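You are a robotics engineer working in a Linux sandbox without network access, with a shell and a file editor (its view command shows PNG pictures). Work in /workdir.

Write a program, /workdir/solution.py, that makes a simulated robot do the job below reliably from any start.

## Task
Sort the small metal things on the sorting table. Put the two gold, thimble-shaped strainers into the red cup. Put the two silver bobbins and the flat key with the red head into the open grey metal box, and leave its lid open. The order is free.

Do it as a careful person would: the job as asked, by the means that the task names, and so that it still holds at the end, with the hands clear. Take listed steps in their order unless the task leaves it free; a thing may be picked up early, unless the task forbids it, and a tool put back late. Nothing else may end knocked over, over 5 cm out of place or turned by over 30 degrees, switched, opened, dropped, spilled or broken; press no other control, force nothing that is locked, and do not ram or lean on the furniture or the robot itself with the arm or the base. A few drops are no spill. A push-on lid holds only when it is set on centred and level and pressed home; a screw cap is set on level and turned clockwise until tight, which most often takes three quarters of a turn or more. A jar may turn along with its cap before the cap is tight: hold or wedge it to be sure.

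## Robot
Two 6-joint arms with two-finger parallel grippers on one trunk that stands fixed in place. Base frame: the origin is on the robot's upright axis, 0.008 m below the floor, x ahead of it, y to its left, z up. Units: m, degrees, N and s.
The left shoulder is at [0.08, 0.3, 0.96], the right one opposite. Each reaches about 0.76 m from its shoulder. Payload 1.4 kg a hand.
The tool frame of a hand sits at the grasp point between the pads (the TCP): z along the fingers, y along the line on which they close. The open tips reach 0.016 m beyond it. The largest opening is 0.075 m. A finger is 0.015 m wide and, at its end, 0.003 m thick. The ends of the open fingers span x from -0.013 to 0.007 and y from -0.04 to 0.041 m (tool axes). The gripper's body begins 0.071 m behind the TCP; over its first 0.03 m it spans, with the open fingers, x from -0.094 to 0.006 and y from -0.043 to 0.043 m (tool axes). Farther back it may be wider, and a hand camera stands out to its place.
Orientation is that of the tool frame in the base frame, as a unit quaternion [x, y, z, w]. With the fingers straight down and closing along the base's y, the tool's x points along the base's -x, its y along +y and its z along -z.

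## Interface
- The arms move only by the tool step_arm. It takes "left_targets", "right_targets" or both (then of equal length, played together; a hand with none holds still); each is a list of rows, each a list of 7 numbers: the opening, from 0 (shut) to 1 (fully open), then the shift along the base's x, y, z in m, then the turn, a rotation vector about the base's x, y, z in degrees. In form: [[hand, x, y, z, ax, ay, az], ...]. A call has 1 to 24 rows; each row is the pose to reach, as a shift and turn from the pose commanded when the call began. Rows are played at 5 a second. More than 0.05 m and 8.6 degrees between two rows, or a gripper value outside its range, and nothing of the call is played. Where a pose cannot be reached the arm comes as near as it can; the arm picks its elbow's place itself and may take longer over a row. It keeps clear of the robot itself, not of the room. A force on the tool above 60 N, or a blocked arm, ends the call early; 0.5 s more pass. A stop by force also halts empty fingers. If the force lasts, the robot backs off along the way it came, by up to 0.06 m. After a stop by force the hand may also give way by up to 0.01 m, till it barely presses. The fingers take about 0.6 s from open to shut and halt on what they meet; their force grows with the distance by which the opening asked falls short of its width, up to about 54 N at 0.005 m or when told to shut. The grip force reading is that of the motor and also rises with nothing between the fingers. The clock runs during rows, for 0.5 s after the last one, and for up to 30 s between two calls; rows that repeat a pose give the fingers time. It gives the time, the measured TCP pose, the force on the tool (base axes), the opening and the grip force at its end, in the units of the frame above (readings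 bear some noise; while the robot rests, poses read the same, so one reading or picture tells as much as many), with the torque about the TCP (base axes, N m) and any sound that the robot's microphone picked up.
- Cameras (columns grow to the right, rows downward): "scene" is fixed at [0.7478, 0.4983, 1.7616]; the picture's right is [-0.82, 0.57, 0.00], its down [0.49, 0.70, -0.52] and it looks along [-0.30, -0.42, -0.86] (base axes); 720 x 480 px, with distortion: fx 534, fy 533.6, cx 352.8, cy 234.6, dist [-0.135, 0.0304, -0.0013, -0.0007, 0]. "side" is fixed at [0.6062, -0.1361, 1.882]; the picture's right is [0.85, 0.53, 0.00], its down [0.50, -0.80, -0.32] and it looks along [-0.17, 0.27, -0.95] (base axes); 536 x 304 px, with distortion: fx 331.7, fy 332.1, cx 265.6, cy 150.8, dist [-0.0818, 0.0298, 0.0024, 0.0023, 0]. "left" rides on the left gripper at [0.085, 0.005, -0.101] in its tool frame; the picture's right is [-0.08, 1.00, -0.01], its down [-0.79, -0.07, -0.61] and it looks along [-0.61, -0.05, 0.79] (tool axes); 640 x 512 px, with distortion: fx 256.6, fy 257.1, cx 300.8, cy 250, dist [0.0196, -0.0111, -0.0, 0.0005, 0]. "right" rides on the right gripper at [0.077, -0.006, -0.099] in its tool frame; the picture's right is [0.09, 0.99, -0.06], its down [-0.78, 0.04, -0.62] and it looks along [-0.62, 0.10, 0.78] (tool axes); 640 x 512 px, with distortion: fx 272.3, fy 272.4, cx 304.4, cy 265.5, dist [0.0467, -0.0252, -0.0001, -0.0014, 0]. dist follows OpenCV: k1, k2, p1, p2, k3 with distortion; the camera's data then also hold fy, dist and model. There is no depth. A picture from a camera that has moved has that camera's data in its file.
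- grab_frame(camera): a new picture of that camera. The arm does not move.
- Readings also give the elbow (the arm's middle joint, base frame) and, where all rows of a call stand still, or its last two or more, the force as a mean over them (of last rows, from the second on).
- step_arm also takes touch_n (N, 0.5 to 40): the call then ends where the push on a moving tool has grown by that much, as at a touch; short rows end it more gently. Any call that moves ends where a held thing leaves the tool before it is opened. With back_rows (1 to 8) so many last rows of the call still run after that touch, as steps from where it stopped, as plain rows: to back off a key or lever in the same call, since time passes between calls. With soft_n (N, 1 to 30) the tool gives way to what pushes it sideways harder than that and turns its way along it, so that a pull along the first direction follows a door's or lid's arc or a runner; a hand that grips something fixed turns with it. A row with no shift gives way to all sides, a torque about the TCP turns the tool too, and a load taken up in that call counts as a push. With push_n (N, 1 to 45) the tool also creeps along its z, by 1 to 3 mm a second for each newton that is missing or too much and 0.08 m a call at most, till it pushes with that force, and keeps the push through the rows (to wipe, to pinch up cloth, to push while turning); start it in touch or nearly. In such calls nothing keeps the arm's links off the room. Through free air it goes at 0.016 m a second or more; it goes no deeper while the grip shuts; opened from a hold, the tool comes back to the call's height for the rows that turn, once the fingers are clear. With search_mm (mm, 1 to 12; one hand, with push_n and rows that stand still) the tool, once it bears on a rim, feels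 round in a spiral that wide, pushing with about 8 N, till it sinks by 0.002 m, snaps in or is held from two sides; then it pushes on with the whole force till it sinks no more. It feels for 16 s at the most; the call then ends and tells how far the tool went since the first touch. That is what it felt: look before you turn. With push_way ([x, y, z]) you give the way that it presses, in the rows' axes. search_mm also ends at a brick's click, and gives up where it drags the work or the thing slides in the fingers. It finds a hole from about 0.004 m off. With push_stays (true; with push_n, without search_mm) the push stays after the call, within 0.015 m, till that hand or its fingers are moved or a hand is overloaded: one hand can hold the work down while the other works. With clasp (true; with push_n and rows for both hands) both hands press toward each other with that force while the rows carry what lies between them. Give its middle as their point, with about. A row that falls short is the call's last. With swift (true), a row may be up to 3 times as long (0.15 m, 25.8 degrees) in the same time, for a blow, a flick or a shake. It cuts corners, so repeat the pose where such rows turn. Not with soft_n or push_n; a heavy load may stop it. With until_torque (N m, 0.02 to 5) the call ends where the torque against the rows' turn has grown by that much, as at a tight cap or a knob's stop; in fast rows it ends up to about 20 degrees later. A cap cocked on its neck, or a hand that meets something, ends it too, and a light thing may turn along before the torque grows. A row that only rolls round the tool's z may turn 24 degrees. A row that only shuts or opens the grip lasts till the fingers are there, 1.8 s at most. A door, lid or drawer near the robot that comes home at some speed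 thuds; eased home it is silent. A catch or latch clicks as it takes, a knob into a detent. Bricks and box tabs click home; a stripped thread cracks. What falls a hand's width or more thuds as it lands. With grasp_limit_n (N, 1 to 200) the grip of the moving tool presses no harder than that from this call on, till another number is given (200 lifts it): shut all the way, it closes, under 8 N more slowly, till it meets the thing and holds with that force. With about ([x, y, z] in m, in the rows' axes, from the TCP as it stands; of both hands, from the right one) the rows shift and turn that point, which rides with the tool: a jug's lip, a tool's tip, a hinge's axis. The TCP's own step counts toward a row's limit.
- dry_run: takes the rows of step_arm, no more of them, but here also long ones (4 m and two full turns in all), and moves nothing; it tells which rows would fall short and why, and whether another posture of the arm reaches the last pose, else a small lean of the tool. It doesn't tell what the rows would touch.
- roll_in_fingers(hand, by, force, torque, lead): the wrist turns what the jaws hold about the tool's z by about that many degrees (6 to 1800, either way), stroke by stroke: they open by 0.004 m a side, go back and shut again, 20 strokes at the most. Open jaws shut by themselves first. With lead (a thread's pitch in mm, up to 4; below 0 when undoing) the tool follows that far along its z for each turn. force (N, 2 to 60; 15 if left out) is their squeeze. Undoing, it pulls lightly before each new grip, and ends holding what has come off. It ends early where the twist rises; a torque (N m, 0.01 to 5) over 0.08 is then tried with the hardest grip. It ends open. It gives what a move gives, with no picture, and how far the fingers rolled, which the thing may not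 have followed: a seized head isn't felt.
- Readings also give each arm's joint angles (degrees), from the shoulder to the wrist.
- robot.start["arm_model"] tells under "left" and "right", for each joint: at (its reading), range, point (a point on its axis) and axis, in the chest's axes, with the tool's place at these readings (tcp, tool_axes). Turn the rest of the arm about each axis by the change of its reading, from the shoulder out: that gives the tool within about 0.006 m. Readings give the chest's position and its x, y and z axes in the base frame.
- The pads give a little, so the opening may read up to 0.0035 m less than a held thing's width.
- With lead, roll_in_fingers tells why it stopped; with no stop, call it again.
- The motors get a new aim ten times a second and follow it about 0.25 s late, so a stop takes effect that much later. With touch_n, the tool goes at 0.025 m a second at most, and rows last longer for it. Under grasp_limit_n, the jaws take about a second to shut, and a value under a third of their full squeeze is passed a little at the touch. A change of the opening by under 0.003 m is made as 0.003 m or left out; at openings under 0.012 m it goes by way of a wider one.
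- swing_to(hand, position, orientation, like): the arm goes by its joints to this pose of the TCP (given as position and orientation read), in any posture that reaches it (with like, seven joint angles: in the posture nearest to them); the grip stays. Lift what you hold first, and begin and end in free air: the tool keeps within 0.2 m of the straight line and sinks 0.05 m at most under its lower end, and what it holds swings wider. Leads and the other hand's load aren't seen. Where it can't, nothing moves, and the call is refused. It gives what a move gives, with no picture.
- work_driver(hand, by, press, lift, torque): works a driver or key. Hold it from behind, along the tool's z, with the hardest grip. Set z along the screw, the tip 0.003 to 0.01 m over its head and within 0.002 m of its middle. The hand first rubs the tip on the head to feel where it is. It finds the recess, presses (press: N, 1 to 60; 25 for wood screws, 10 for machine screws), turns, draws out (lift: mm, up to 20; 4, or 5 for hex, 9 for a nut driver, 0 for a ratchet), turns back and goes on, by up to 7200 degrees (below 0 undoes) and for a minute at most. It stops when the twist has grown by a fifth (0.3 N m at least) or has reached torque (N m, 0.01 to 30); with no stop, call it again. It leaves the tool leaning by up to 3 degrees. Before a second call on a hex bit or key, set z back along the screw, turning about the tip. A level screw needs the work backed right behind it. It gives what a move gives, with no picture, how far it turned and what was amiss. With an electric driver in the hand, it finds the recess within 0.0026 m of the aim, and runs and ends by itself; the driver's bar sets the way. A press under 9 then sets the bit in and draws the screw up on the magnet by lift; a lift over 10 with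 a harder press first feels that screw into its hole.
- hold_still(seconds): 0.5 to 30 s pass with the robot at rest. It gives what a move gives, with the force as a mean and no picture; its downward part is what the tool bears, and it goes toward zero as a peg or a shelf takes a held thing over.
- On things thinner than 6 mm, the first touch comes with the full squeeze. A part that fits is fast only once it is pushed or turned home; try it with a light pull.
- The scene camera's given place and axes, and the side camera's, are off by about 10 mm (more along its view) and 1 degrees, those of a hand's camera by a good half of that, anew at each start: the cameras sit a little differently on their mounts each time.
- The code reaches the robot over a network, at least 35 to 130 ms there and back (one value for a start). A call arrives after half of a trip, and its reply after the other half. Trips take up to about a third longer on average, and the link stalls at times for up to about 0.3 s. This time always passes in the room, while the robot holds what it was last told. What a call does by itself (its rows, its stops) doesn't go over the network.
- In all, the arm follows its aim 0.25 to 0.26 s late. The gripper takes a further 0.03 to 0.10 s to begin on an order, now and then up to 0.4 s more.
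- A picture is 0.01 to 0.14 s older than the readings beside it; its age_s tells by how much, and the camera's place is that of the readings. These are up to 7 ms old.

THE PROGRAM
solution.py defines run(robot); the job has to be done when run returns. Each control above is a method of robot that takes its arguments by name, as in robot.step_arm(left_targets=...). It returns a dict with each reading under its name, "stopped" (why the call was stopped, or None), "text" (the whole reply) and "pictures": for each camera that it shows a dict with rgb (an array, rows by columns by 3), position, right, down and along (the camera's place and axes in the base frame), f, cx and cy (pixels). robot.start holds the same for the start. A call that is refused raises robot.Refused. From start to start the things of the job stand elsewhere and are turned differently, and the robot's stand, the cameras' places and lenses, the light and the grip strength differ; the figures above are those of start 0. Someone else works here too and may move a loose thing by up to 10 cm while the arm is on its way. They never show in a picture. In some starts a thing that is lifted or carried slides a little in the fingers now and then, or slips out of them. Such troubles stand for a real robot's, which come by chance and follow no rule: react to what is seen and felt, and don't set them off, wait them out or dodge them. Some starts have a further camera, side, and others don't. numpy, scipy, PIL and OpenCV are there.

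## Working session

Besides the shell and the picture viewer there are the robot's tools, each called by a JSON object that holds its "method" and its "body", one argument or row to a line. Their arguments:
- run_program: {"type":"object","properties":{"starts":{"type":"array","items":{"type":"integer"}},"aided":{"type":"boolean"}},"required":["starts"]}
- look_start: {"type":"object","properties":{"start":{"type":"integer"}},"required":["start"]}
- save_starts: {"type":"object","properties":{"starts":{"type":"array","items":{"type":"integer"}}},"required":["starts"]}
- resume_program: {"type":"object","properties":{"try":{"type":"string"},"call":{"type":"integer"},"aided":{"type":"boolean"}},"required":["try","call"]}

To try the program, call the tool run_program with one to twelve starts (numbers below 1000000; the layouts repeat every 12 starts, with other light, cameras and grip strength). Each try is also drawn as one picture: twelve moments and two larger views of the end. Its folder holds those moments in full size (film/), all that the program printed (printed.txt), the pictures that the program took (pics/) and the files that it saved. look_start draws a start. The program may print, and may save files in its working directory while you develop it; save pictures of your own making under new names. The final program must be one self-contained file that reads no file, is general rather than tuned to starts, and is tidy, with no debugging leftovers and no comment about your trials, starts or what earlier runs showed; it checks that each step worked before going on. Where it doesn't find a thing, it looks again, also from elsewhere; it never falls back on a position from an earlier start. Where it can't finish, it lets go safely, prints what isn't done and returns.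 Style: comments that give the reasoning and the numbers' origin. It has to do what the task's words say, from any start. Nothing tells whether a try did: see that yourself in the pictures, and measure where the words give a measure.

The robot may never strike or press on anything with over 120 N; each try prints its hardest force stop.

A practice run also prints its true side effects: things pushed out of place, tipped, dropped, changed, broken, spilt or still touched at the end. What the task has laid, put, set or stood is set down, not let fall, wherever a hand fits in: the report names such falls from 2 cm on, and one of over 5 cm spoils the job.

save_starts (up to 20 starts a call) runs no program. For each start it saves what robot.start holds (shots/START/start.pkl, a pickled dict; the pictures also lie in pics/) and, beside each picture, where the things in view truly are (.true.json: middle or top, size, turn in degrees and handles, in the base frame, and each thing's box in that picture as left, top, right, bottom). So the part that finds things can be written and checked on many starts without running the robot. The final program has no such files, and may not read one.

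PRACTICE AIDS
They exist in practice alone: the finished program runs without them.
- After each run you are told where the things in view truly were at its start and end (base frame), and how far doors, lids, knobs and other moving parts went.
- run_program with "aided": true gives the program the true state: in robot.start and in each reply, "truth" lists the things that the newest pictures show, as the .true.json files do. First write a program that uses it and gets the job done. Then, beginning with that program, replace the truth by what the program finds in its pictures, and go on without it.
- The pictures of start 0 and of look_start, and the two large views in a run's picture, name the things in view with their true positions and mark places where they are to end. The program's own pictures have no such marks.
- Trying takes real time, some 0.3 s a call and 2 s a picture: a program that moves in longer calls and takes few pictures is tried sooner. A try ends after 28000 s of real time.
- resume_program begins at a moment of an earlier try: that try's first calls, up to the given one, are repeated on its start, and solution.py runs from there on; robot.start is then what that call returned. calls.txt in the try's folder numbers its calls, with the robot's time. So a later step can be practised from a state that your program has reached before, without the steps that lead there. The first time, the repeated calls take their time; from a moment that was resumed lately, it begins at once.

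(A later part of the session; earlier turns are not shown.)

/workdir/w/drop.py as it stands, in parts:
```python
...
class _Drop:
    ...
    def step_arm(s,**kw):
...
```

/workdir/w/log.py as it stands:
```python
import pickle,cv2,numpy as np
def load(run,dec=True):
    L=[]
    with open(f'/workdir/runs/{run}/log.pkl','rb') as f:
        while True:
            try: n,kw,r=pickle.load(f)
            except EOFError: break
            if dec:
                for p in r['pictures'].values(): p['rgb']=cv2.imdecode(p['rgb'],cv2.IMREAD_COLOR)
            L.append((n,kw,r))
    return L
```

{"method": "run_program", "body": {
  "starts": [306,310,311,209,204,307],
  "aided": true
}}

```text
start 306: the program ran to its end; ended at 546 s after 296 calls; force stops 0; side effects: none; picture: runs/019_start306/film.png
truly, at the start (base frame, m): inlet strainer middle [0.487, -0.031, 0.883], turned -88.0 degrees; coin cup middle [0.716, -0.117, 0.884], turned 22.0 degrees; inlet strainer middle [0.453, -0.243, 0.879], turned 42.0 degrees; bobbin middle [0.526, 0.003, 0.869], turned -127.0 degrees; cash box middle [0.605, 0.246, 0.885], turned -95.0 degrees; bobbin middle [0.457, 0.228, 0.865], turned 113.0 degrees; coin drawer key middle [0.468, 0.135, 0.862], turned 54.0 degrees; amenity tray middle [0.508, -0.035, 0.866], turned -102.0 degrees; cash box lid middle [0.733, 0.234, 0.992], turned to 105.0 degrees (shut 0.0, open 105.0); table napkin middle [0.559, 0.624, 0.877], its own corners [[0.588, 0.71, 0.859], [0.634, 0.57, 0.896], [0.544, 0.493, 0.861], [0.518, 0.654, 0.859]], 35% lying open; ticket printer print key middle [0.788, 0.219, 0.907], slid to -0.0 (shut 0.0, open 0.003); laundry scale tare button middle [0.818, -0.183, 0.923], slid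 to -0.0 (shut 0.0, open 0.002)
truly, at the end (base frame, m): inlet strainer middle [0.741, -0.116, 0.876], turned -135.0 degrees; coin cup middle [0.736, -0.131, 0.884], turned 27.0 degrees; inlet strainer middle [0.725, -0.146, 0.883], turned 73.0 degrees; bobbin middle [0.558, 0.179, 0.869], turned -100.0 degrees; cash box middle [0.605, 0.246, 0.885], turned -95.0 degrees; bobbin middle [0.6, 0.213, 0.869], turned 118.0 degrees; coin drawer key middle [0.605, 0.284, 0.866], turned -6.0 degrees; table napkin middle [0.559, 0.624, 0.877], its own corners [[0.588, 0.71, 0.859], [0.634, 0.57, 0.896], [0.544, 0.493, 0.861], [0.518, 0.654, 0.859]], 35% lying open
truly, parts that move: cash box lid turns from 0 (shut) to 105 (open) degrees: 105 at the start, 105 to 105 on the way, 105 at the end; ticket printer print key slides from 0 (shut) to 3 (open) mm: -0 at the start, -0 to -0 on the way, -0 at the end; laundry scale tare button slides from 0 (shut) to 2 (open) mm: -0 at the start, -0 to -0 on the way, -0 at the end; ticket printer lid turns from 0 (shut) to 100 (open) degrees: -0 at the start, -0 to -0 on the way, -0 at the end
Looking again, as pretended block.
Looking again, as the load slipped out of the fingers.
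Looking again, as pretended block.

start 310: the program ran to its end; ended at 537 s after 278 calls; force stops 0; side effects: none; picture: runs/019_start310/film.png
truly, at the start (base frame, m): inlet strainer middle [0.545, -0.082, 0.893], turned 47.0 degrees; coin cup middle [0.705, -0.039, 0.894], turned 161.0 degrees; inlet strainer middle [0.602, -0.285, 0.889], turned -122.0 degrees; bobbin middle [0.54, 0.03, 0.879], turned -128.0 degrees; cash box middle [0.637, 0.203, 0.893], turned -96.0 degrees; bobbin middle [0.497, 0.24, 0.875], turned -158.0 degrees; coin drawer key middle [0.483, 0.13, 0.872], turned -109.0 degrees; table napkin middle [0.588, 0.587, 0.887], its own corners [[0.619, 0.674, 0.869], [0.663, 0.533, 0.906], [0.571, 0.457, 0.871], [0.548, 0.618, 0.869]], 35% lying open; amenity tray middle [0.537, -0.041, 0.876], turned -89.0 degrees; cash box lid middle [0.758, 0.19, 0.994], turned to 105.0 degrees (shut 0.0, open 105.0); ticket printer print key middle [0.812, 0.179, 0.917], slid to -0.0 (shut 0.0, open 0.003)
truly, at the end (base frame, m): inlet strainer middle [0.708, -0.019, 0.893], turned 34.0 degrees; coin cup middle [0.696, -0.03, 0.894], turned 157.0 degrees; inlet strainer middle [0.678, -0.034, 0.893], turned -85.0 degrees; bobbin middle [0.646, 0.135, 0.879], turned -56.0 degrees; cash box middle [0.637, 0.203, 0.893], turned -96.0 degrees; bobbin middle [0.617, 0.171, 0.879], turned -159.0 degrees; coin drawer key middle [0.633, 0.233, 0.875], turned -10.0 degrees; table napkin middle [0.588, 0.587, 0.887], its own corners [[0.619, 0.674, 0.869], [0.663, 0.533, 0.906], [0.571, 0.457, 0.871], [0.548, 0.618, 0.869]], 35% lying open
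truly, parts that move: cash box lid turns from 0 (shut) to 105 (open) degrees: 105 at the start, 105 to 105 on the way, 105 at the end; ticket printer print key slides from 0 (shut) to 3 (open) mm: -0 at the start, -0 to -0 on the way, -0 at the end; laundry scale tare button slides from 0 (shut) to 2 (open) mm: -0 at the start, -0 to -0 on the way, -0 at the end; ticket printer lid turns from 0 (shut) to 100 (open) degrees: -0 at the start, -0 to -0 on the way, -0 at the end
Looking again, as pretended block.
Looking again, as the cup has been moved.
Looking again, as pretended block.

start 311: the program ran to its end; ended at 612 s after 324 calls; force stops 0; side effects: none; picture: runs/019_start311/film.png
truly, at the start (base frame, m): inlet strainer middle [0.596, -0.082, 0.886], turned 86.0 degrees; coin cup middle [0.749, -0.024, 0.888], turned 96.0 degrees; inlet strainer middle [0.704, -0.213, 0.882], turned 1.0 degrees; bobbin middle [0.594, -0.016, 0.873], turned 157.0 degrees; cash box middle [0.652, 0.21, 0.89], turned -93.0 degrees; bobbin middle [0.514, 0.231, 0.869], turned 68.0 degrees; coin drawer key middle [0.521, 0.167, 0.865], turned -56.0 degrees; amenity tray middle [0.584, -0.065, 0.869], turned -91.0 degrees; table napkin middle [0.589, 0.586, 0.881], its own corners [[0.614, 0.673, 0.863], [0.667, 0.535, 0.899], [0.579, 0.454, 0.864], [0.547, 0.614, 0.863]], 35% lying open; cash box lid middle [0.786, 0.204, 1.001], turned to 105.0 degrees (shut 0.0, open 105.0)
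truly, at the end (base frame, m): inlet strainer middle [0.745, -0.042, 0.914], turned 87.0 degrees; coin cup middle [0.751, -0.023, 0.888], turned 96.0 degrees; inlet strainer middle [0.757, -0.038, 0.879], turned 57.0 degrees; bobbin middle [0.678, 0.279, 0.873], turned -178.0 degrees; cash box middle [0.652, 0.21, 0.89], turned -93.0 degrees; bobbin middle [0.629, 0.174, 0.873], turned 66.0 degrees; coin drawer key middle [0.645, 0.241, 0.87], turned -9.0 degrees; table napkin middle [0.589, 0.586, 0.881], its own corners [[0.614, 0.673, 0.863], [0.667, 0.535, 0.899], [0.579, 0.454, 0.864], [0.547, 0.614, 0.863]], 35% lying open
truly, parts that move: cash box lid turns from 0 (shut) to 105 (open) degrees: 105 at the start, 105 to 105 on the way, 105 at the end; ticket printer print key slides from 0 (shut) to 3 (open) mm: -0 at the start, -0 to -0 on the way, -0 at the end; laundry scale tare button slides from 0 (shut) to 2 (open) mm: -0 at the start, -0 to -0 on the way, -0 at the end; ticket printer lid turns from 0 (shut) to 100 (open) degrees: -0 at the start, -0 to -0 on the way, -0 at the end
Looking again, as the strainer is no longer where it was.
Looking again, as pretended block.
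Looking again, as pretended block.
Looking again, as the fingers missed the bobbin.

start 209: the program ran to its end; ended at 514 s after 271 calls; force stops 0; side effects: none; picture: runs/019_start209/film.png
truly, at the start (base frame, m): inlet strainer middle [0.509, -0.062, 0.892], turned -82.0 degrees; coin cup middle [0.641, -0.098, 0.893], turned -80.0 degrees; inlet strainer middle [0.485, -0.304, 0.888], turned -18.0 degrees; bobbin middle [0.511, -0.003, 0.879], turned 177.0 degrees; cash box middle [0.566, 0.2, 0.893], turned -86.0 degrees; bobbin middle [0.398, 0.259, 0.875], turned -135.0 degrees; coin drawer key middle [0.428, 0.09, 0.871], turned -115.0 degrees; amenity tray middle [0.516, -0.063, 0.875], turned -94.0 degrees; table napkin middle [0.444, 0.564, 0.886], its own corners [[0.457, 0.655, 0.869], [0.527, 0.524, 0.905], [0.45, 0.433, 0.87], [0.398, 0.588, 0.869]], 35% lying open; cash box lid middle [0.686, 0.209, 0.992], turned to 105.0 degrees (shut 0.0, open 105.0); laundry scale tare button middle [0.796, -0.188, 0.932], slid to -0.0 (shut 0.0, open 0.002); wool scarf middle [0.611, 0.611, 0.905], its own corners [[0.653, 0.421, 0.894], [0.764, 0.376, 0.892], [0.526, 0.758, 0.908], [0.456, 0.829, 0.87]], 20% lying open
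truly, at the end (base frame, m): inlet strainer middle [0.636, -0.082, 0.892], turned -79.0 degrees; coin cup middle [0.641, -0.098, 0.893], turned -80.0 degrees; inlet strainer middle [0.657, -0.109, 0.892], turned -37.0 degrees; bobbin middle [0.527, 0.261, 0.878], turned -160.0 degrees; cash box middle [0.566, 0.2, 0.893], turned -86.0 degrees; bobbin middle [0.563, 0.23, 0.878], turned -140.0 degrees; coin drawer key middle [0.579, 0.16, 0.875], turned -11.0 degrees; table napkin middle [0.444, 0.564, 0.886], its own corners [[0.457, 0.655, 0.869], [0.527, 0.524, 0.905], [0.45, 0.433, 0.87], [0.398, 0.588, 0.869]], 35% lying open; wool scarf middle [0.611, 0.611, 0.905], its own corners [[0.653, 0.421, 0.894], [0.764, 0.376, 0.892], [0.526, 0.758, 0.908], [0.456, 0.829, 0.87]], 20% lying open; amenity tray middle [0.516, -0.063, 0.875], turned -94.0 degrees; cash box lid middle [0.686, 0.209, 0.992], turned to 105.0 degrees (shut 0.0, open 105.0)
truly, parts that move: cash box lid turns from 0 (shut) to 105 (open) degrees: 105 at the start, 105 to 105 on the way, 105 at the end; laundry scale tare button slides from 0 (shut) to 2 (open) mm: -0 at the start, -0 to -0 on the way, -0 at the end; ticket printer lid turns from 0 (shut) to 100 (open) degrees: -0 at the start, -0 to -0 on the way, -0 at the end; ticket printer print key slides from 0 (shut) to 3 (open) mm: -0 at the start, -0 to -0 on the way, -0 at the end
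Looking again, as pretended block.
Looking again, as pretended block.
Looking again, as the strainer is no longer where it was.

start 204: the program ran to its end; ended at 544 s after 282 calls; force stops 0; side effects: none; picture: runs/019_start204/film.png
truly, at the start (base frame, m): inlet strainer middle [0.537, -0.001, 0.892], turned -53.0 degrees; coin cup middle [0.675, 0.017, 0.893], turned 60.0 degrees; inlet strainer middle [0.489, -0.16, 0.888], turned -150.0 degrees; bobbin middle [0.511, 0.119, 0.878], turned -85.0 degrees; cash box middle [0.561, 0.344, 0.894], turned -88.0 degrees; bobbin middle [0.449, 0.374, 0.874], turned 17.0 degrees; coin drawer key middle [0.423, 0.219, 0.871], turned -168.0 degrees; amenity tray middle [0.522, 0.06, 0.875], turned -81.0 degrees; cash box lid middle [0.69, 0.349, 1.001], turned to 105.0 degrees (shut 0.0, open 105.0); ticket printer print key middle [0.746, 0.341, 0.916], slid to -0.0 (shut 0.0, open 0.003); table napkin middle [0.465, 0.712, 0.886], its own corners [[0.482, 0.802, 0.868], [0.547, 0.669, 0.905], [0.467, 0.58, 0.87], [0.42, 0.737, 0.868]], 35% lying open
truly, at the end (base frame, m): inlet strainer middle [0.688, 0.025, 0.892], turned -52.0 degrees; coin cup middle [0.672, 0.017, 0.893], turned 58.0 degrees; inlet strainer middle [0.656, 0.01, 0.892], turned -148.0 degrees; bobbin middle [0.581, 0.272, 0.878], turned -58.0 degrees; cash box middle [0.561, 0.344, 0.894], turned -88.0 degrees; bobbin middle [0.544, 0.306, 0.878], turned 21.0 degrees; coin drawer key middle [0.53, 0.375, 0.875], turned -174.0 degrees; table napkin middle [0.465, 0.712, 0.886], its own corners [[0.482, 0.802, 0.868], [0.547, 0.669, 0.905], [0.467, 0.58, 0.87], [0.42, 0.737, 0.868]], 35% lying open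; cash box lid middle [0.69, 0.349, 1.001], turned to 105.0 degrees (shut 0.0, open 105.0); amenity tray middle [0.521, 0.059, 0.875], turned -82.0 degrees
truly, parts that move: cash box lid turns from 0 (shut) to 105 (open) degrees: 105 at the start, 105 to 105 on the way, 105 at the end; ticket printer print key slides from 0 (shut) to 3 (open) mm: -0 at the start, -0 to -0 on the way, -0 at the end; ticket printer lid turns from 0 (shut) to 100 (open) degrees: -0 at the start, -0 to -0 on the way, -0 at the end; laundry scale tare button slides from 0 (shut) to 2 (open) mm: -0 at the start, -0 to -0 on the way, -0 at the end
Looking again, as pretended block.
Looking again, as the strainer is no longer where it was.
Looking again, as pretended block.

start 307: the program ran to its end; ended at 538 s after 282 calls; force stops 0; side effects: none; picture: runs/019_start307/film.png
truly, at the start (base frame, m): inlet strainer middle [0.519, 0.06, 0.893], turned -145.0 degrees; coin cup middle [0.677, 0.113, 0.894], turned 109.0 degrees; inlet strainer middle [0.522, -0.134, 0.889], turned -106.0 degrees; bobbin middle [0.493, 0.146, 0.879], turned 14.0 degrees; cash box middle [0.543, 0.353, 0.896], turned -88.0 degrees; bobbin middle [0.396, 0.483, 0.875], turned 118.0 degrees; coin drawer key middle [0.406, 0.241, 0.872], turned 152.0 degrees; amenity tray middle [0.501, 0.088, 0.876], turned -98.0 degrees; cash box lid middle [0.675, 0.358, 1.005], turned to 105.0 degrees (shut 0.0, open 105.0); ticket printer print key middle [0.728, 0.35, 0.917], slid to -0.0 (shut 0.0, open 0.003); table napkin middle [0.446, 0.721, 0.887], its own corners [[0.463, 0.81, 0.869], [0.528, 0.677, 0.906], [0.448, 0.589, 0.871], [0.401, 0.745, 0.869]], 35% lying open
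truly, at the end (base frame, m): inlet strainer middle [0.681, 0.133, 0.893], turned -111.0 degrees; coin cup middle [0.674, 0.116, 0.894], turned 107.0 degrees; inlet strainer middle [0.67, 0.103, 0.897], turned -98.0 degrees; bobbin middle [0.502, 0.28, 0.879], turned 40.0 degrees; cash box middle [0.543, 0.353, 0.896], turned -88.0 degrees; bobbin middle [0.54, 0.388, 0.879], turned 95.0 degrees; coin drawer key middle [0.531, 0.313, 0.876], turned -174.0 degrees; table napkin middle [0.446, 0.721, 0.887], its own corners [[0.463, 0.81, 0.869], [0.528, 0.677, 0.906], [0.448, 0.589, 0.871], [0.401, 0.745, 0.869]], 35% lying open; cash box lid middle [0.675, 0.358, 1.005], turned to 105.0 degrees (shut 0.0, open 105.0); amenity tray middle [0.501, 0.088, 0.876], turned -98.0 degrees
truly, parts that move: cash box lid turns from 0 (shut) to 105 (open) degrees: 105 at the start, 105 to 105 on the way, 105 at the end; ticket printer print key slides from 0 (shut) to 3 (open) mm: -0 at the start, -0 to -0 on the way, -0 at the end; ticket printer lid turns from 0 (shut) to 100 (open) degrees: -0 at the start, -0 to -0 on the way, -0 at the end; laundry scale tare button slides from 0 (shut) to 2 (open) mm: -0 at the start, -0 to -0 on the way, -0 at the end
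Looking again, as the strainer is no longer where it was.
Looking again, as pretended block.
Looking again, as pretended block.
```

```bash
cd /workdir/w && python rep.py 019 | cut -c1-1500; awk '/== sort (fallen )?strainer/{p=1} /== sort (fallen )?(bobbin|key)|SETBACK/{p=0} p' ../runs/019_start311/out.txt | grep -v "again \(tray\|bobbin\|key\|box\)" | awk '/gripped/{q=1} /== sort/{q=0} q' | cut -c1-130
```

```text
## 019_start204
53 ALL z-3; 63 g strainer 19 dz-4; 71 fall14; 78 SETBACK pretended block; 96 ALL; 99 MOVED strainer [0.53, -0.0] by [-20  75   0] yaw 1; 99 SETBACK the strainer is no longer where it was; 116 ALL; 125 g strainer 19 dz1; 133 fall12; 148 g strainer 19 dz-0; 155 fall17; 162 SETBACK pretended block; 180 ALL; 190 g strainer 19 dz-1; 198 fall11; 212 g bobbin 23 dz-1; 218 fall2; 232 g key 25 dz3; 240 fall1; 253 g bobbin 24 dz0; 261 fall0; 281 ALL; 282 cpu 123
## 019_start209
53 ALL z-3; 62 g strainer 19 dz-2; 70 fall4; 77 SETBACK pretended block; 95 ALL; 105 g strainer 19 dz-2; 113 fall6; 125 g strainer 19 dz-1; 132 fall5; 139 SETBACK pretended block; 157 ALL; 160 MOVED strainer [0.48, -0.3] by [57 -1  0] yaw 1; 160 SETBACK the strainer is no longer where it was; 178 ALL; 188 g strainer 19 dz-2; 194 fall12; 208 g key 25 dz1; 216 fall1; 227 g bobbin 24 dz-1; 233 fall2; 244 g bobbin 24 dz1; 250 fall4; 270 ALL; 271 cpu 116
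## 019_start306
53 ALL z-2; 62 g strainer 19 dz-0; 69 fall14; 76 SETBACK pretended block; 94 ALL; 104 g strainer 19 dz-0; 106 !! step_arm ['stopped in row 7 (right hand): the held thing left the tool; the commanded pose is now the measured one']; 106 SETBACK the load slipped out of the fingers; 108 MOVED cup [0.72, -0.12] by [ 25 -11   0] yaw 2; 123 ALL; 132 g fallen strainer 30 dz-0; 140 fall28; 144 MOVED cup [0.74, -0.13] by [-4 -1  0] yaw 3; 154 g strainer 20 dz-3; 164 fall21; 170 SETBACK pretended block; 188 ALL; 198 g strainer 19 dz-1; 208 fall19; 222 g bobbin 24 dz-2; 230 fall4; 246 g key 25 dz2; 254 fall10; 267 g bobbin 24 dz1; 275 fall2; 295 ALL; 296 cpu 125
## 019_start307
53 ALL z-3; 56 MOVED strainer [0.52, 0.06] by [-7 28  0] yaw -1; 56 SETBACK the strainer is no longer where it was; 73 ALL; 83 g strainer 19 dz-1; 93 fall-0; 100 SETBACK pretended block; 118 ALL; 128 g strainer 19 dz-2; 137 fall1; 140 MOVED cup [0.68, 0.11] by [-3  3  0] yaw -2; 149 g strainer 19 dz-1; 157 fall22; 163 SETBACK pretended block; 181 ALL; 192 g strainer 18 dz2; 201 fall19; 216 g key 25 dz2; 223 fall2; 235 g bobbin 24 dz-1; 241 fall3; 253 g bobbin 24 dz1; 260 fall2; 281 ALL; 282 cpu 139
## 019_start310
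53 ALL z-3; 62 g strainer 19 dz-1; 70 fall11; 77 SETBACK pretended block; 95 ALL; 105 g strainer 19 dz-1; 113 fall7; 116 MOVED cup [0.7, -0.04] by [-7  6  0] yaw -3; 116 SETBACK the cup has been moved; 134 ALL; 144 g strainer 19 dz-2; 152 fall12; 159 SETBACK pretended block; 177 ALL; 187 g strainer 20 dz-1; 194 fall13; 207 g bobbin 24 dz1; 216 fall0; 230 g key 25 dz2; 238 fall0; 249 g bobbin 24 dz-4; 257 fall0; 277 ALL; 278 cpu 122
## 019_start311
53 ALL z-2; 55 MOVED strainer [0.6, -0.08] by [-45  15   0] yaw -1; 55 SETBACK the strainer is no longer where it was; 72 ALL; 81 g strainer 17 dz-0; 90 fall22; 96 SETBACK pretended block; 114 ALL; 124 g strainer 19 dz-3; 130 fall27; 143 g strainer 19 dz-2; 152 fall39; 156 MOVED strainer [0.74, -0.04] by [ 0 -4 -6] yaw 0; 161 fall30; 169 SETBACK pretended block; 187 ALL; 196 g strainer 19 dz-2; 203 fall46; 207 MOVED strainer [0.75, -0.04] by [ -7  -6 -12] yaw -1; 213 fall25; 217 MOVED strainer [0.75, -0.04] by [3 3 0] yaw 1; 228 g bobbin 23 dz-1; 235 fall2; 248 g key 25 dz1; 257 fall0; 267 g bobbin 0 dz8; 268 SETBACK the fingers missed the bobbin; 271 MOVED bobbin [0.59, -0.02] by [ -8 -15   0] yaw 0; 286 ALL; 296 g bobbin 24 dz-6; 303 fall-1; 323 ALL; 324 cpu 143
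[81] gripped strainer [ 0.6954 -0.2156  0.8611] 0.0166 [-0.0004  0.     -0.0003]
[82]   move r [ 0.718  -0.1199  0.9652] err [ 0.9 -2.1 -7.5] tilt 57 [4.9, 1.3, -1.2] 0.0163
[83]   move r [ 0.7189 -0.1219  0.9673] err [ -0.6  -0.2 -12.4] tilt 57 [-1.7, -1.0, -2.5] 0.0163
[84]   move r [ 0.7184 -0.1222  0.9673] err [0.6 0.5 3.7] tilt 59 [1.7, 0.4, -1.6] 0.0163
[85]   move r [ 0.7392 -0.0445  0.9836] err [ 0.3  0.4 21.9] tilt 74 [5.9, 2.6, 2.7] 0.0163
[86]    again cup [ 0.7464 -0.0234  0.8581] [ 2.4  4.5 -2.7] 0 45
[87]   move r [ 0.7289 -0.0086  0.9869] err [-0.4  0.9 -6.4] tilt 73 [-10.0, -4.9, -1.1] 0.0163
[88]   move r [ 0.7289 -0.0086  0.9363] err [0.2 0.3 2.8] tilt 69 [-2.2, -1.1, -0.5] 0.0163
[89]   move r [ 0.7289 -0.0086  0.924 ] err [-0.3 -0.3 -0.3] tilt 69 [1.2, 0.4, 1.0] 0.0163
[90]   move r [ 0.7289 -0.0086  0.9183] err [-0.5 -0.6 -0.8] tilt 69 [1.8, 0.9, 2.0] 0.0163
[90] release [ 0.7413 -0.004   0.8593] fall 0.0222 tip 15.0 False
[91]   move r [ 0.7284 -0.0092  0.9864] err [ 0.9  0.2 -4.4] tilt 73 [-0.1, 0.8, -0.9] 0.0163
[92]   move r [ 0.6835 -0.0289  1.007 ] err [ 0.8  0.3 -4.7] tilt 72 [-1.3, -0.6, -2.0] 0.0163
[93]   move r [ 0.6896 -0.2163  0.9667] err [-0.7  1.2  8.7] tilt 55 [-8.2, -0.7, -2.1] 0.0163
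[94]   move r [ 0.6889 -0.2152  0.9136] err [-0.5 -1.3  0.6] tilt 55 [-0.6, 0.5, 2.5] 0.0163
[95]   move r [ 0.6889 -0.2152  0.8992] err [-1.5 -0.8 -2.1] tilt 55 [-0.9, 0.0, 2.1] 0.0163
[124] gripped strainer [ 0.7004 -0.2144  0.8572] 0.0186 [-0.0008  0.0005 -0.0033]
[125]   move r [ 0.7199 -0.1189  0.9623] err [ 2.1 -0.3  3.8] tilt 59 [-3.4, -1.9, 1.1] 0.0186
[126]   move r [ 0.739  -0.0434  0.9845] err [-0.6 -1.1  3. ] tilt 72 [5.0, 2.1, 2.4] 0.0186
[127]    again cup [ 0.7455 -0.0231  0.8589] [ 2.   2.8 -2.9] 0 45
[128]   move r [ 0.7283 -0.0092  0.9867] err [-0.6  0.1 -5.4] tilt 73 [-3.0, -0.9, 0.3] 0.0186
[129]   move r [ 0.7283 -0.0092  0.9349] err [ 0.7  0.4 -0.3] tilt 69 [3.4, 1.7, 0.1] 0.0186
[130]   move r [ 0.7283 -0.0092  0.9196] err [-0.8 -0.3 -1.4] tilt 68 [-5.4, -2.8, 0.8] 0.0186
[130] release [ 0.7401 -0.0051  0.86  ] fall 0.0274 tip 14.0 False
[132]   move r [ 0.7282 -0.0089  0.9864] err [-1.  -0.8 -3. ] tilt 73 [0.5, 0.8, -1.8] 0.0256
[133]    again strainer [ 0.7401 -0.0051  0.86  ] [-1.5  2.7  0. ] 0 4
[133]    again cup [ 0.7475 -0.0203  0.856 ] [ 0.5 -0.4 -0.1] 0 48
[143] gripped strainer [ 0.5478 -0.067   0.8649] 0.0186 [-0.0005 -0.0004 -0.0017]
[144]   move r [ 0.5424 -0.0697  0.9631] err [ -0.2  -0.5 -11.3] tilt 53 [-0.2, -0.7, -3.1] 0.0186
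[145]   move r [ 0.5422 -0.0702  0.9636] err [0.6 1.4 0.4] tilt 53 [-0.7, -1.3, -3.0] 0.0186
[146]   move r [ 0.6438 -0.0555  0.9795] err [ 0.  -1.7  0.6] tilt 69 [-5.7, -1.6, 0.0] 0.0186
[147]   move r [ 0.7329 -0.0429  0.9806] err [1.5 0.4 8.4] tilt 70 [-5.4, -1.7, -0.2] 0.0186
[148]    again cup [ 0.748  -0.0208  0.8559] [ 0.9 -2.5 -0.6] 0 44
[149]   move r [ 0.7337 -0.0454  0.9806] err [ -0.5   0.2 -13.1] tilt 69 [5.5, 2.8, -0.6] 0.0186
[150]   move r [ 0.7337 -0.0454  0.9358] err [-0.4 -0.3  1.9] tilt 69 [6.3, 2.8, -0.2] 0.0186
[151]   move r [ 0.7337 -0.0454  0.9227] err [-1.  -0.5  3.2] tilt 69 [5.3, 3.2, 0.5] 0.0186
[152]   move r [ 0.7337 -0.0454  0.9178] err [ 1.8  0.6 12.9] tilt 71 [2.5, 1.2, 1.6] 0.0186
[152] release [ 0.749  -0.0392  0.8593] fall 0.0389 tip 16.0 True
[153]   move r [ 0.7355 -0.0448  0.9826] err [ -0.7  -0.9 -17.4] tilt 69 [-4.8, -1.5, -2.9] 0.0186
[154]   move r [ 0.7349 -0.0456  0.981 ] err [-0.5 -0.6 -3.8] tilt 70 [-4.1, -0.7, -1.2] 0.0186
[155]   move r [ 0.7337 -0.0454  0.9806] err [ 0.6 -0.4  4. ] tilt 70 [-5.0, -1.1, -1.4] 0.0186
[156]    again cup [ 0.749  -0.0233  0.8553] [0.  0.3 0.9] 0 46
[157]   move r [ 0.7338 -0.0452  0.9806] err [0.7 0.2 2.7] tilt 70 [2.8, 1.2, 0.8] 0.0186
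[158]   move r [ 0.7338 -0.0452  0.9367] err [-0.1  0.8  2.3] tilt 69 [-1.7, -1.1, -0.3] 0.0186
[159]   move r [ 0.7338 -0.0452  0.924 ] err [-0.8 -0.4  2.5] tilt 69 [2.8, 1.3, 0.8] 0.0186
[160]   move r [ 0.7338 -0.0452  0.9187] err [ 0.1 -0.7  7.2] tilt 70 [1.4, 1.3, 1.7] 0.0186
[161]   move r [ 0.7338 -0.0452  0.9187] err [1.6 0.3 4.1] tilt 70 [-8.5, -3.2, 1.3] 0.0186
[161] release [ 0.7486 -0.0395  0.8602] fall 0.03 tip 16.0 False
[162]   move r [ 0.7354 -0.0449  0.9822] err [ -1.2   0.3 -22.7] tilt 69 [-2.3, -1.4, -0.4] 0.0186
[163]   move r [ 0.7341 -0.0447  0.9803] err [ 0.4 -0.4 -1.9] tilt 70 [-2.5, -1.3, -0.9] 0.0186
[164]   move r [ 0.6877 -0.0627  1.0034] err [ 0.1 -0.2  5.7] tilt 70 [9.6, 3.4, 0.9] 0.0186
[165]   move r [ 0.5424 -0.0697  0.9631] err [0.4 1.1 3. ] tilt 55 [4.2, 1.7, -0.8] 0.0186
[166]   move r [ 0.5428 -0.0686  0.9139] err [-1.6 -0.7  4.8] tilt 55 [-0.2, 0.5, 2.4] 0.0186
[167]   move r [ 0.5428 -0.0686  0.9036] err [-0.8  0.7 -2.2] tilt 55 [3.4, 1.0, 1.5] 0.0186
[168]   move r [ 0.5428 -0.0686  0.8959] err [0.5 0.4 1.1] tilt 55 [-0.3, -0.9, 2.1] 0.0186
[196] gripped strainer [ 0.5492 -0.0655  0.8636] 0.0189 [-0.0006  0.0001 -0.0017]
[197]   move r [ 0.5437 -0.0677  0.9632] err [-0.5 -1.2 -5.6] tilt 53 [0.0, -1.1, -2.3] 0.0189
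[198]   move r [ 0.6519 -0.054   0.9783] err [-0.2 -1.5  4.2] tilt 69 [-7.7, -2.2, -1.2] 0.0189
[199]   move r [ 0.7412 -0.0427  0.9859] err [1.1 3.2 0.1] tilt 73 [4.8, 3.1, 1.5] 0.0189
[200]    again cup [ 0.7477 -0.0221  0.8572] [ 2.9 -0.9 -1.3] 0 47
[201]   move r [ 0.7353 -0.0447  0.9816] err [ 0.1  0.1 -9.2] tilt 69 [6.2, 3.7, 0.6] 0.0189
[202]   move r [ 0.7353 -0.0447  0.9365] err [-1.3 -1.1 -1.1] tilt 69 [5.8, 2.0, -0.5] 0.0189
[203]   move r [ 0.7353 -0.0447  0.9204] err [ 1.5  0.3 18.2] tilt 70 [1.4, 0.5, 1.6] 0.0189
[203] release [ 0.7503 -0.0394  0.8599] fall 0.0461 tip 16.0 True
[204]   move r [ 0.7367 -0.0444  0.9825] err [  0.8   0.1 -10.6] tilt 70 [-3.3, -0.5, -0.2] 0.0189
[205]   move r [ 0.7375 -0.0443  0.9831] err [-0.3 -0.2 -4.8] tilt 71 [-4.1, -2.4, -1.1] 0.0189
[206]   move r [ 0.7353 -0.0447  0.9816] err [-0.  -0.4 -7.2] tilt 70 [-0.3, 0.4, -1.4] 0.0189
[207]    again cup [ 0.7506 -0.023   0.8559] [0.5 0.5 0.5] 0 49
[208]   move r [ 0.7353 -0.0451  0.9813] err [ 0.1 -0.3 10.4] tilt 70 [6.2, 3.1, 0.5] 0.0189
[209]   move r [ 0.7358 -0.0442  0.9816] err [-1.3 -1.  -2.4] tilt 71 [2.1, 0.8, 0.2] 0.0189
[210]   move r [ 0.7358 -0.0442  0.937 ] err [0.1 1.1 7.5] tilt 70 [0.9, 0.3, 2.0] 0.0186
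[211]   move r [ 0.7358 -0.0442  0.9294] err [ 0.2  0.2 -0.8] tilt 69 [-6.8, -2.8, 0.8] 0.0186
[212]   move r [ 0.7358 -0.0442  0.919 ] err [-0.2  0.7  2.5] tilt 69 [0.2, -0.1, 1.0] 0.0186
[213]   move r [ 0.7358 -0.0442  0.919 ] err [0.1 0.  1. ] tilt 69 [-0.4, -0.1, 0.6] 0.0186
[213] release [ 0.7487 -0.0394  0.8604] fall 0.025 tip 15.0 False
[215]   move r [ 0.7364 -0.0443  0.9823] err [  0.7   0.  -13.8] tilt 70 [-9.3, -3.4, -1.6] 0.0256
[216]   move r [ 0.7371 -0.0443  0.9828] err [ 0.4  0.2 -0.1] tilt 71 [4.7, 1.8, -0.9] 0.0256
[217]    again strainer [ 0.7487 -0.0394  0.8604] [0. 0. 0.] 0 0
[217]    again cup [ 0.7511 -0.0225  0.8564] [-0.6  0.1 -0.2] 0 43
```

View /workdir/runs/019_start311/film.png

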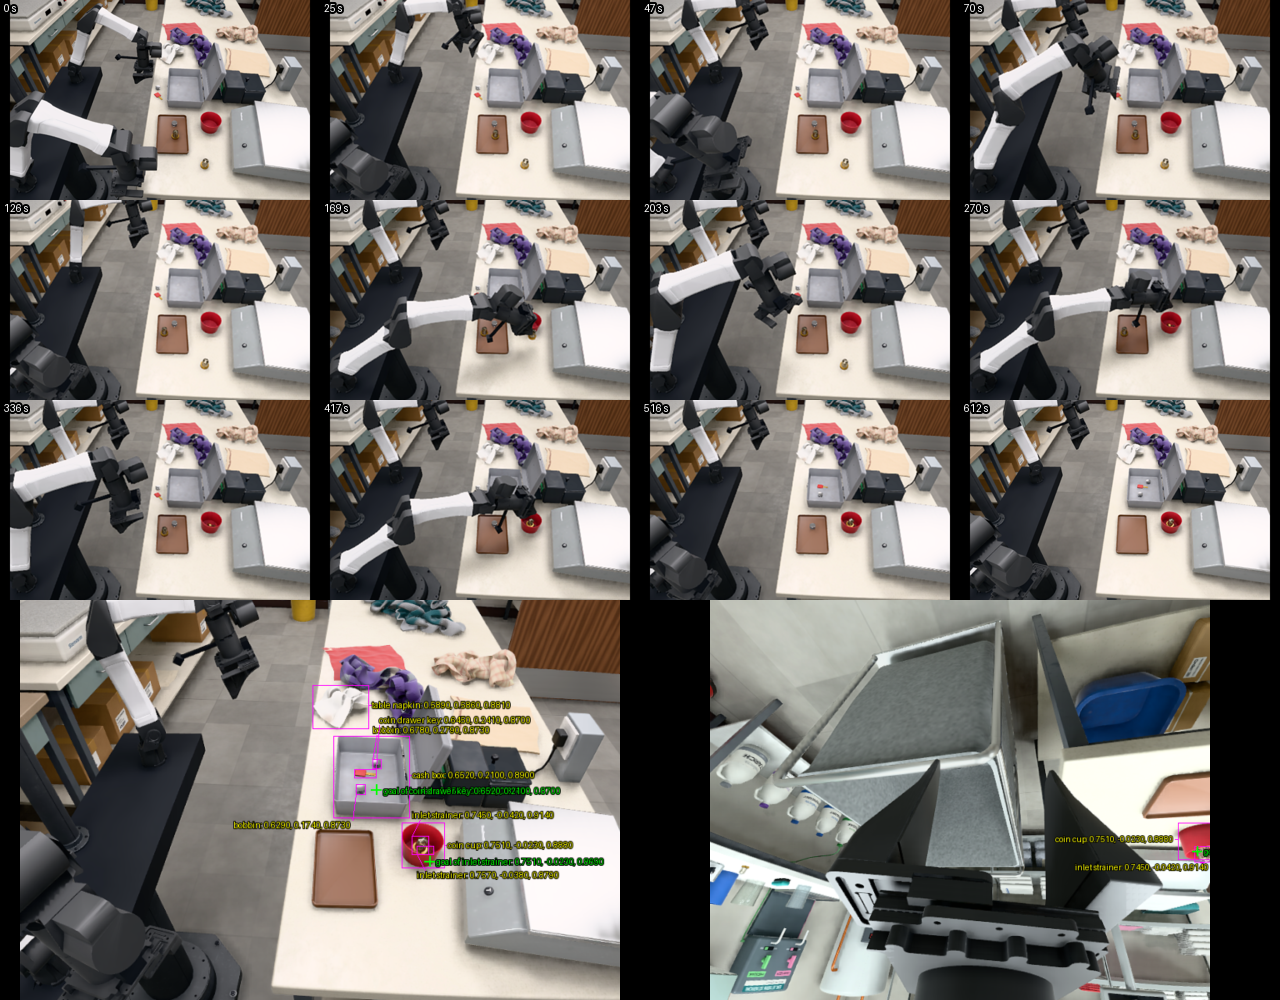

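```bash
cd /workdir/w && grep -E "^\[(10[3-9]|13[2-9]|14[0-4])\]" ../runs/019_start306/out.txt | cut -c1-170; cat tr.py; python - <<'E'
from ev import *
from log import load
np.set_printoptions(precision=3)
L=load('019_start306',False)
for k in range(102,112):
    n,kw,r=L[k]
    print(k,n,r.get('time_s'),r.get('right_position'),[(t['name'][:5],np.round(t['centre'],3).tolist()) for t in r.get('truth',[]) if t['name'] in('coin cup','inlet strainer')])
print(L[106][2]['text'])
E
```

```text
[103]   move r [ 0.4823 -0.0327  0.8924] err [-0.2  0.6  1.1] tilt 54 [-0.7, 0.6, 2.0] 0.0427
[104] gripped strainer [ 0.4869 -0.0298  0.8597] 0.0189 [-0.0005  0.0011 -0.0002]
[105]   move r [ 0.4819 -0.0316  0.9612] err [ 0.1 -1.5 -6.1] tilt 53 [0.0, -0.3, -3.7] 0.0189
[106]   !! step_arm ['stopped in row 7 (right hand): the held thing left the tool; the commanded pose is now the measured one']
[106] SETBACK the load slipped out of the fingers
[107]   move r [ 0.46 -0.05  1.04] err [-0.2 -1.2  0.3] tilt 22 [-1.4, -0.1, -0.6] 0.0749
[109]   move r [ 0.47 -0.15  1.06] err [ 1.7 -0.1 -4.1] tilt 23 [5.0, 2.2, 3.1] 0.0749
[132] gripped fallen strainer [ 0.6983 -0.0315  0.8524] 0.0301 [ 0.0009 -0.0012 -0.0003]
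[133]   move r [ 0.7112 -0.0827  0.9533] err [ 1.  -1.6  0.6] tilt 56 [-6.1, -0.8, -1.0] 0.0301
[134]   move r [ 0.7266 -0.1214  0.9534] err [-2.5  0.4  2.6] tilt 61 [-9.2, -1.4, -1.7] 0.0301
[135]    again cup [ 0.7369 -0.1294  0.8523] [3.4 1.4 0.3] 0 50
[136]   move r [ 0.73   -0.12    0.9555] err [ 0.6 -0.8 -5.3] tilt 62 [-6.8, 0.0, -1.2] 0.0301
[137]   move r [ 0.73   -0.12    0.9192] err [-0.3  2.   4.6] tilt 60 [-0.4, -0.3, 0.3] 0.0301
[138]   move r [ 0.73   -0.12    0.9088] err [ 0.4  0.5 -0.1] tilt 59 [6.7, 1.3, 0.6] 0.0301
[139]   move r [ 0.73   -0.12    0.9012] err [1.1 0.3 7.8] tilt 59 [0.6, 0.6, 1.8] 0.0301
[140]   move r [ 0.73   -0.12    0.9012] err [3.6 1.  8.1] tilt 59 [-8.2, -1.1, 0.9] 0.0301
[140] release [ 0.749  -0.1105  0.8566] fall 0.0282 tip 10.0 True
[142]   move r [ 0.7352 -0.1179  0.9595] err [ -7.6  -2.7 -29.9] tilt 60 [2.2, 0.0, -1.6] 0.0371
[143]   move r [ 0.7277 -0.1206  0.9539] err [ 0.   0.6 12.2] tilt 62 [8.4, 0.8, 0.7] 0.0371
[144]    again fallen strainer [ 0.749  -0.1105  0.8566] [-8.7  3.8  0. ] 0 22
[144]    again cup [ 0.7403 -0.1279  0.8526] [-5.7 -1.2  2.2] 0 50
[144] == sort strainer [ 0.4515 -0.2441  0.8568]
[144] offer right 0.08333333333333333 6.286755576513967 1.0757993334553293
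from ev import *
from log import load
for a in sys.argv[2:]:
    run,ks=a.split(':'); L=load(run,False); i,j=map(int,ks.split('-')); print(run)
    for k in range(i,j+1):
        n,kw,r=L[k]; h='left' if 'left_targets' in kw or kw.get('camera')=='left' else 'right'
        print(k,n[:4],h[0],r.get('time_s'),len(kw.get(h+'_targets',[])),np.int32(np.array(r.get(h+'_position',[]))*1000),r.get(h+'_finger_gap'),r.get(h+'_grasp_force'),*[f"{NM[t['name']][:3]}{np.int32(np.round(np.array(t['centre'])*1000))}{t['yaw']:.0f}" for t in r.get('truth',[]) if NM.get(t['name'],'?') in sys.argv[1]])
102 step_arm 195.9 [0.4861, -0.0345, 0.8936] [('inlet', [0.488, -0.03, 0.883]), ('coin ', [0.716, -0.117, 0.884]), ('inlet', [0.453, -0.243, 0.879])]
103 step_arm 197.3 [0.486, -0.0341, 0.8917] [('inlet', [0.488, -0.03, 0.883]), ('coin ', [0.716, -0.117, 0.884]), ('inlet', [0.453, -0.243, 0.879])]
104 step_arm 199.9 [0.4858, -0.0336, 0.8904] [('inlet', [0.486, -0.027, 0.883]), ('coin ', [0.716, -0.117, 0.884]), ('inlet', [0.453, -0.243, 0.879])]
105 step_arm 202.0 [0.4849, -0.0357, 0.9534] [('inlet', [0.485, -0.029, 0.945]), ('coin ', [0.716, -0.117, 0.884]), ('inlet', [0.453, -0.243, 0.879])]
106 step_arm 204.6 [0.6082, -0.0868, 0.9694] [('inlet', [0.697, -0.034, 0.872]), ('coin ', [0.741, -0.129, 0.884]), ('inlet', [0.453, -0.243, 0.879])]
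107 step_arm 207.7 [0.46, -0.0554, 1.0409] [('inlet', [0.697, -0.032, 0.872]), ('coin ', [0.741, -0.129, 0.884]), ('inlet', [0.453, -0.243, 0.879])]
108 grab_frame None None [('inlet', [0.697, -0.032, 0.872]), ('coin ', [0.741, -0.129, 0.884]), ('inlet', [0.453, -0.243, 0.879])]
109 step_arm 212.8 [0.4698, -0.1529, 1.0554] [('inlet', [0.697, -0.032, 0.872]), ('coin ', [0.741, -0.129, 0.884]), ('inlet', [0.453, -0.243, 0.879])]
110 grab_frame None None [('inlet', [0.697, -0.032, 0.872]), ('coin ', [0.741, -0.129, 0.884]), ('inlet', [0.453, -0.243, 0.879])]
111 step_arm 215.8 [0.4157, -0.2509, 1.0213] [('inlet', [0.697, -0.032, 0.872]), ('coin ', [0.741, -0.129, 0.884]), ('inlet', [0.453, -0.243, 0.879])]
time_s: 204.6
left_position: [0.2747, 0.4038, 1.0292]
left_orientation: [-0.168, 0.975, 0.031, 0.143]
left_ft_force: [0.9, -0.2, -1.0]
left_torque: [0.02, -0.02, 0.02]
left_finger_gap: 0.0749
left_grasp_force: 0.0
left_joint angles: [-25.4, -12.2, 0.0, 103.6, 71.8, 89.0, -5.7]
left_elbow: [0.028, 0.2849, 1.218]
right_position: [0.6082, -0.0868, 0.9694]
right_orientation: [-0.149, 0.867, 0.075, 0.47]
right_ft_force: [0.6, -0.1, 0.4]
right_torque: [0.02, 0.03, -0.01]
right_finger_gap: 0.0
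right_grasp_force: 2.9
right_joint angles: [21.9, 32.8, 0.0, 81.0, 9.4, 92.7, 1.1]
right_elbow: [0.2111, -0.2391, 1.1821]
right joints allow a turn about the tool's z of: [120.0, -120.0]
chest position: [0.0001, 0.0, 0.9602]
chest axes: [[1.0, 0.0, 0.0], [0.0, 1.0, 0.0], [0.0, 0.0, 1.0]]
stopped in row 7 (right hand): the held thing left the tool; the commanded pose is now the measured one
```

```bash
cd /workdir/w && cat > mkrep.py <<'E'
import sys
from log import load
L=load(sys.argv[1],False); a,b=int(sys.argv[2]),int(sys.argv[3]); F=float(sys.argv[4])
calls=[dict(kw,**({'grasp_limit_n':F} if 'grasp_limit_n' in kw else {})) for n,kw,r in L[a:b+1] if n=='step_arm']
open('/workdir/solution.py','w').write(f'''CALLS={calls!r}
def run(robot):
    for kw in CALLS:
        r=robot.step_arm(**kw); h='left' if 'left_targets' in kw else 'right'
        print(r['time_s'],r[h+'_position'],r[h+'_finger_gap'],r[h+'_grasp_force'],r['stopped'],[(t['name'][:3],[round(x,3) for x in t['centre']]) for t in r['truth'] if t['name'] in('coin cup','inlet strainer')])
    raise SystemError('experiment only')
''')
E
python mkrep.py 019_start306 104 106 6
```

```text
(no output)
```

{"method": "resume_program", "body": {
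  "try": "019_start306",
  "call": 103,
  "aided": true
}}

```text
start 306: the program crashed; ended at 205 s after 3 calls; force stops 0; side effects: none; picture: runs/020_start306/film.png
truly, at the start (base frame, m): inlet strainer middle [0.487, -0.031, 0.883], turned -88.0 degrees; coin cup middle [0.716, -0.117, 0.884], turned 22.0 degrees; inlet strainer middle [0.453, -0.243, 0.879], turned 42.0 degrees; bobbin middle [0.526, 0.003, 0.869], turned -127.0 degrees; cash box middle [0.605, 0.246, 0.885], turned -95.0 degrees; bobbin middle [0.457, 0.228, 0.865], turned 113.0 degrees; coin drawer key middle [0.468, 0.135, 0.862], turned 54.0 degrees; amenity tray middle [0.508, -0.035, 0.866], turned -102.0 degrees; cash box lid middle [0.733, 0.234, 0.992], turned to 105.0 degrees (shut 0.0, open 105.0); table napkin middle [0.559, 0.624, 0.877], its own corners [[0.588, 0.71, 0.859], [0.634, 0.57, 0.896], [0.544, 0.493, 0.861], [0.518, 0.654, 0.859]], 35% lying open; ticket printer print key middle [0.788, 0.219, 0.907], slid to -0.0 (shut 0.0, open 0.003); laundry scale tare button middle [0.818, -0.183, 0.923], slid to -0.0 (shut 0.0, open 0.002)
truly, at the end (base frame, m): inlet strainer middle [0.709, 0.089, 0.872], turned 140.0 degrees; coin cup middle [0.716, -0.117, 0.884], turned 22.0 degrees; inlet strainer middle [0.453, -0.243, 0.879], turned 42.0 degrees; bobbin middle [0.526, 0.003, 0.869], turned -127.0 degrees; cash box middle [0.605, 0.246, 0.885], turned -95.0 degrees; bobbin middle [0.457, 0.228, 0.865], turned 113.0 degrees; coin drawer key middle [0.468, 0.135, 0.862], turned 54.0 degrees; amenity tray middle [0.507, -0.035, 0.866], turned -102.0 degrees; laundry scale tare button middle [0.818, -0.183, 0.923], slid to -0.0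 (shut 0.0, open 0.002); cash box lid middle [0.733, 0.234, 0.992], turned to 105.0 degrees (shut 0.0, open 105.0); ticket printer print key middle [0.788, 0.219, 0.907], slid to -0.0 (shut 0.0, open 0.003); laundry scale middle [0.967, -0.137, 1.069], turned -95.0 degrees; table napkin middle [0.559, 0.624, 0.877], its own corners [[0.588, 0.71, 0.859], [0.634, 0.57, 0.896], [0.544, 0.493, 0.861], [0.518, 0.654, 0.859]], 35% lying open; ticket printer middle [0.836, 0.214, 0.914], turned -95.0 degrees; ticket printer lid middle [0.931, 0.205, 0.95], turned to -0.0 degrees (shut 0.0, open 100.0)
truly, parts that move: cash box lid turns from 0 (shut) to 105 (open) degrees: 105 at the start, 105 to 105 on the way, 105 at the end; ticket printer print key slides from 0 (shut) to 3 (open) mm: -0 at the start, -0 to -0 on the way, -0 at the end; laundry scale tare button slides from 0 (shut) to 2 (open) mm: -0 at the start, -0 to -0 on the way, -0 at the end; ticket printer lid turns from 0 (shut) to 100 (open) degrees: -0 at the start, -0 to -0 on the way, -0 at the end
200.1 [0.4862, -0.0337, 0.8902] 0.0189 7.6 None [('inl', [0.486, -0.027, 0.883]), ('coi', [0.716, -0.117, 0.884]), ('inl', [0.453, -0.243, 0.879])]
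201.8 [0.4851, -0.0354, 0.9531] 0.0189 7.6 None [('inl', [0.485, -0.028, 0.945]), ('coi', [0.716, -0.117, 0.884]), ('inl', [0.453, -0.243, 0.879])]
204.8 [0.6154, -0.089, 0.9713] 0.0 39.0 stopped in row 8 (right hand): the held thing left the tool; the commanded pose is now the measured one [('inl', [0.71, 0.089, 0.872]), ('coi', [0.716, -0.117, 0.884]), ('inl', [0.453, -0.243, 0.879])]
Traceback (most recent call last):
  File "solution.py", line 6, in run
    raise SystemError('experiment only')
SystemError: experiment only
```

```bash
cd /workdir/w && python mkrep.py 019_start306 104 106 20
```

```text
(no output)
```

{"method": "resume_program", "body": {
  "try": "019_start306",
  "call": 103,
  "aided": true
}}

```text
start 306: the program crashed; ended at 205 s after 3 calls; force stops 0; side effects: strainer is still touched; picture: runs/021_start306/film.png
truly, at the start (base frame, m): inlet strainer middle [0.487, -0.031, 0.883], turned -88.0 degrees; coin cup middle [0.716, -0.117, 0.884], turned 22.0 degrees; inlet strainer middle [0.453, -0.243, 0.879], turned 42.0 degrees; bobbin middle [0.526, 0.003, 0.869], turned -127.0 degrees; cash box middle [0.605, 0.246, 0.885], turned -95.0 degrees; bobbin middle [0.457, 0.228, 0.865], turned 113.0 degrees; coin drawer key middle [0.468, 0.135, 0.862], turned 54.0 degrees; amenity tray middle [0.508, -0.035, 0.866], turned -102.0 degrees; cash box lid middle [0.733, 0.234, 0.992], turned to 105.0 degrees (shut 0.0, open 105.0); table napkin middle [0.559, 0.624, 0.877], its own corners [[0.588, 0.71, 0.859], [0.634, 0.57, 0.896], [0.544, 0.493, 0.861], [0.518, 0.654, 0.859]], 35% lying open; ticket printer print key middle [0.788, 0.219, 0.907], slid to -0.0 (shut 0.0, open 0.003); laundry scale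 tare button middle [0.818, -0.183, 0.923], slid to -0.0 (shut 0.0, open 0.002)
truly, at the end (base frame, m): inlet strainer middle [0.641, -0.094, 0.962], turned -100.0 degrees; coin cup middle [0.716, -0.117, 0.884], turned 22.0 degrees; inlet strainer middle [0.453, -0.243, 0.879], turned 42.0 degrees; bobbin middle [0.526, 0.003, 0.869], turned -127.0 degrees; cash box middle [0.605, 0.246, 0.885], turned -95.0 degrees; bobbin middle [0.457, 0.228, 0.865], turned 113.0 degrees; coin drawer key middle [0.468, 0.135, 0.862], turned 54.0 degrees; amenity tray middle [0.508, -0.035, 0.866], turned -102.0 degrees; laundry scale tare button middle [0.818, -0.183, 0.923], slid to -0.0 (shut 0.0, open 0.002); cash box lid middle [0.733, 0.234, 0.992], turned to 105.0 degrees (shut 0.0, open 105.0); laundry scale middle [0.967, -0.137, 1.069], turned -95.0 degrees; ticket printer print key middle [0.788, 0.219, 0.907], slid to -0.0 (shut 0.0, open 0.003); ticket printer middle [0.836, 0.214, 0.914], turned -95.0 degrees; table napkin middle [0.559, 0.624, 0.877], its own corners [[0.588, 0.71, 0.859], [0.634, 0.57, 0.896], [0.544, 0.493, 0.861], [0.518, 0.654, 0.859]], 35% lying open; ticket printer lid middle [0.931, 0.205, 0.95], turned to -0.0 degrees (shut 0.0, open 100.0)
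truly, parts that move: cash box lid turns from 0 (shut) to 105 (open) degrees: 105 at the start, 105 to 105 on the way, 105 at the end; ticket printer print key slides from 0 (shut) to 3 (open) mm: -0 at the start, -0 to -0 on the way, -0 at the end; laundry scale tare button slides from 0 (shut) to 2 (open) mm: -0 at the start, -0 to -0 on the way, -0 at the end; ticket printer lid turns from 0 (shut) to 100 (open) degrees: -0 at the start, -0 to -0 on the way, -0 at the end
199.9 [0.486, -0.0335, 0.8906] 0.0189 17.5 None [('inl', [0.486, -0.027, 0.883]), ('coi', [0.716, -0.117, 0.884]), ('inl', [0.453, -0.243, 0.879])]
202.2 [0.4853, -0.0352, 0.9542] 0.0185 20.2 None [('inl', [0.485, -0.028, 0.946]), ('coi', [0.716, -0.117, 0.884]), ('inl', [0.453, -0.243, 0.879])]
204.7 [0.6393, -0.1001, 0.9682] 0.0185 20.6 None [('inl', [0.641, -0.094, 0.962]), ('coi', [0.716, -0.117, 0.884]), ('inl', [0.453, -0.243, 0.879])]
Traceback (most recent call last):
  File "solution.py", line 6, in run
    raise SystemError('experiment only')
SystemError: experiment only
```

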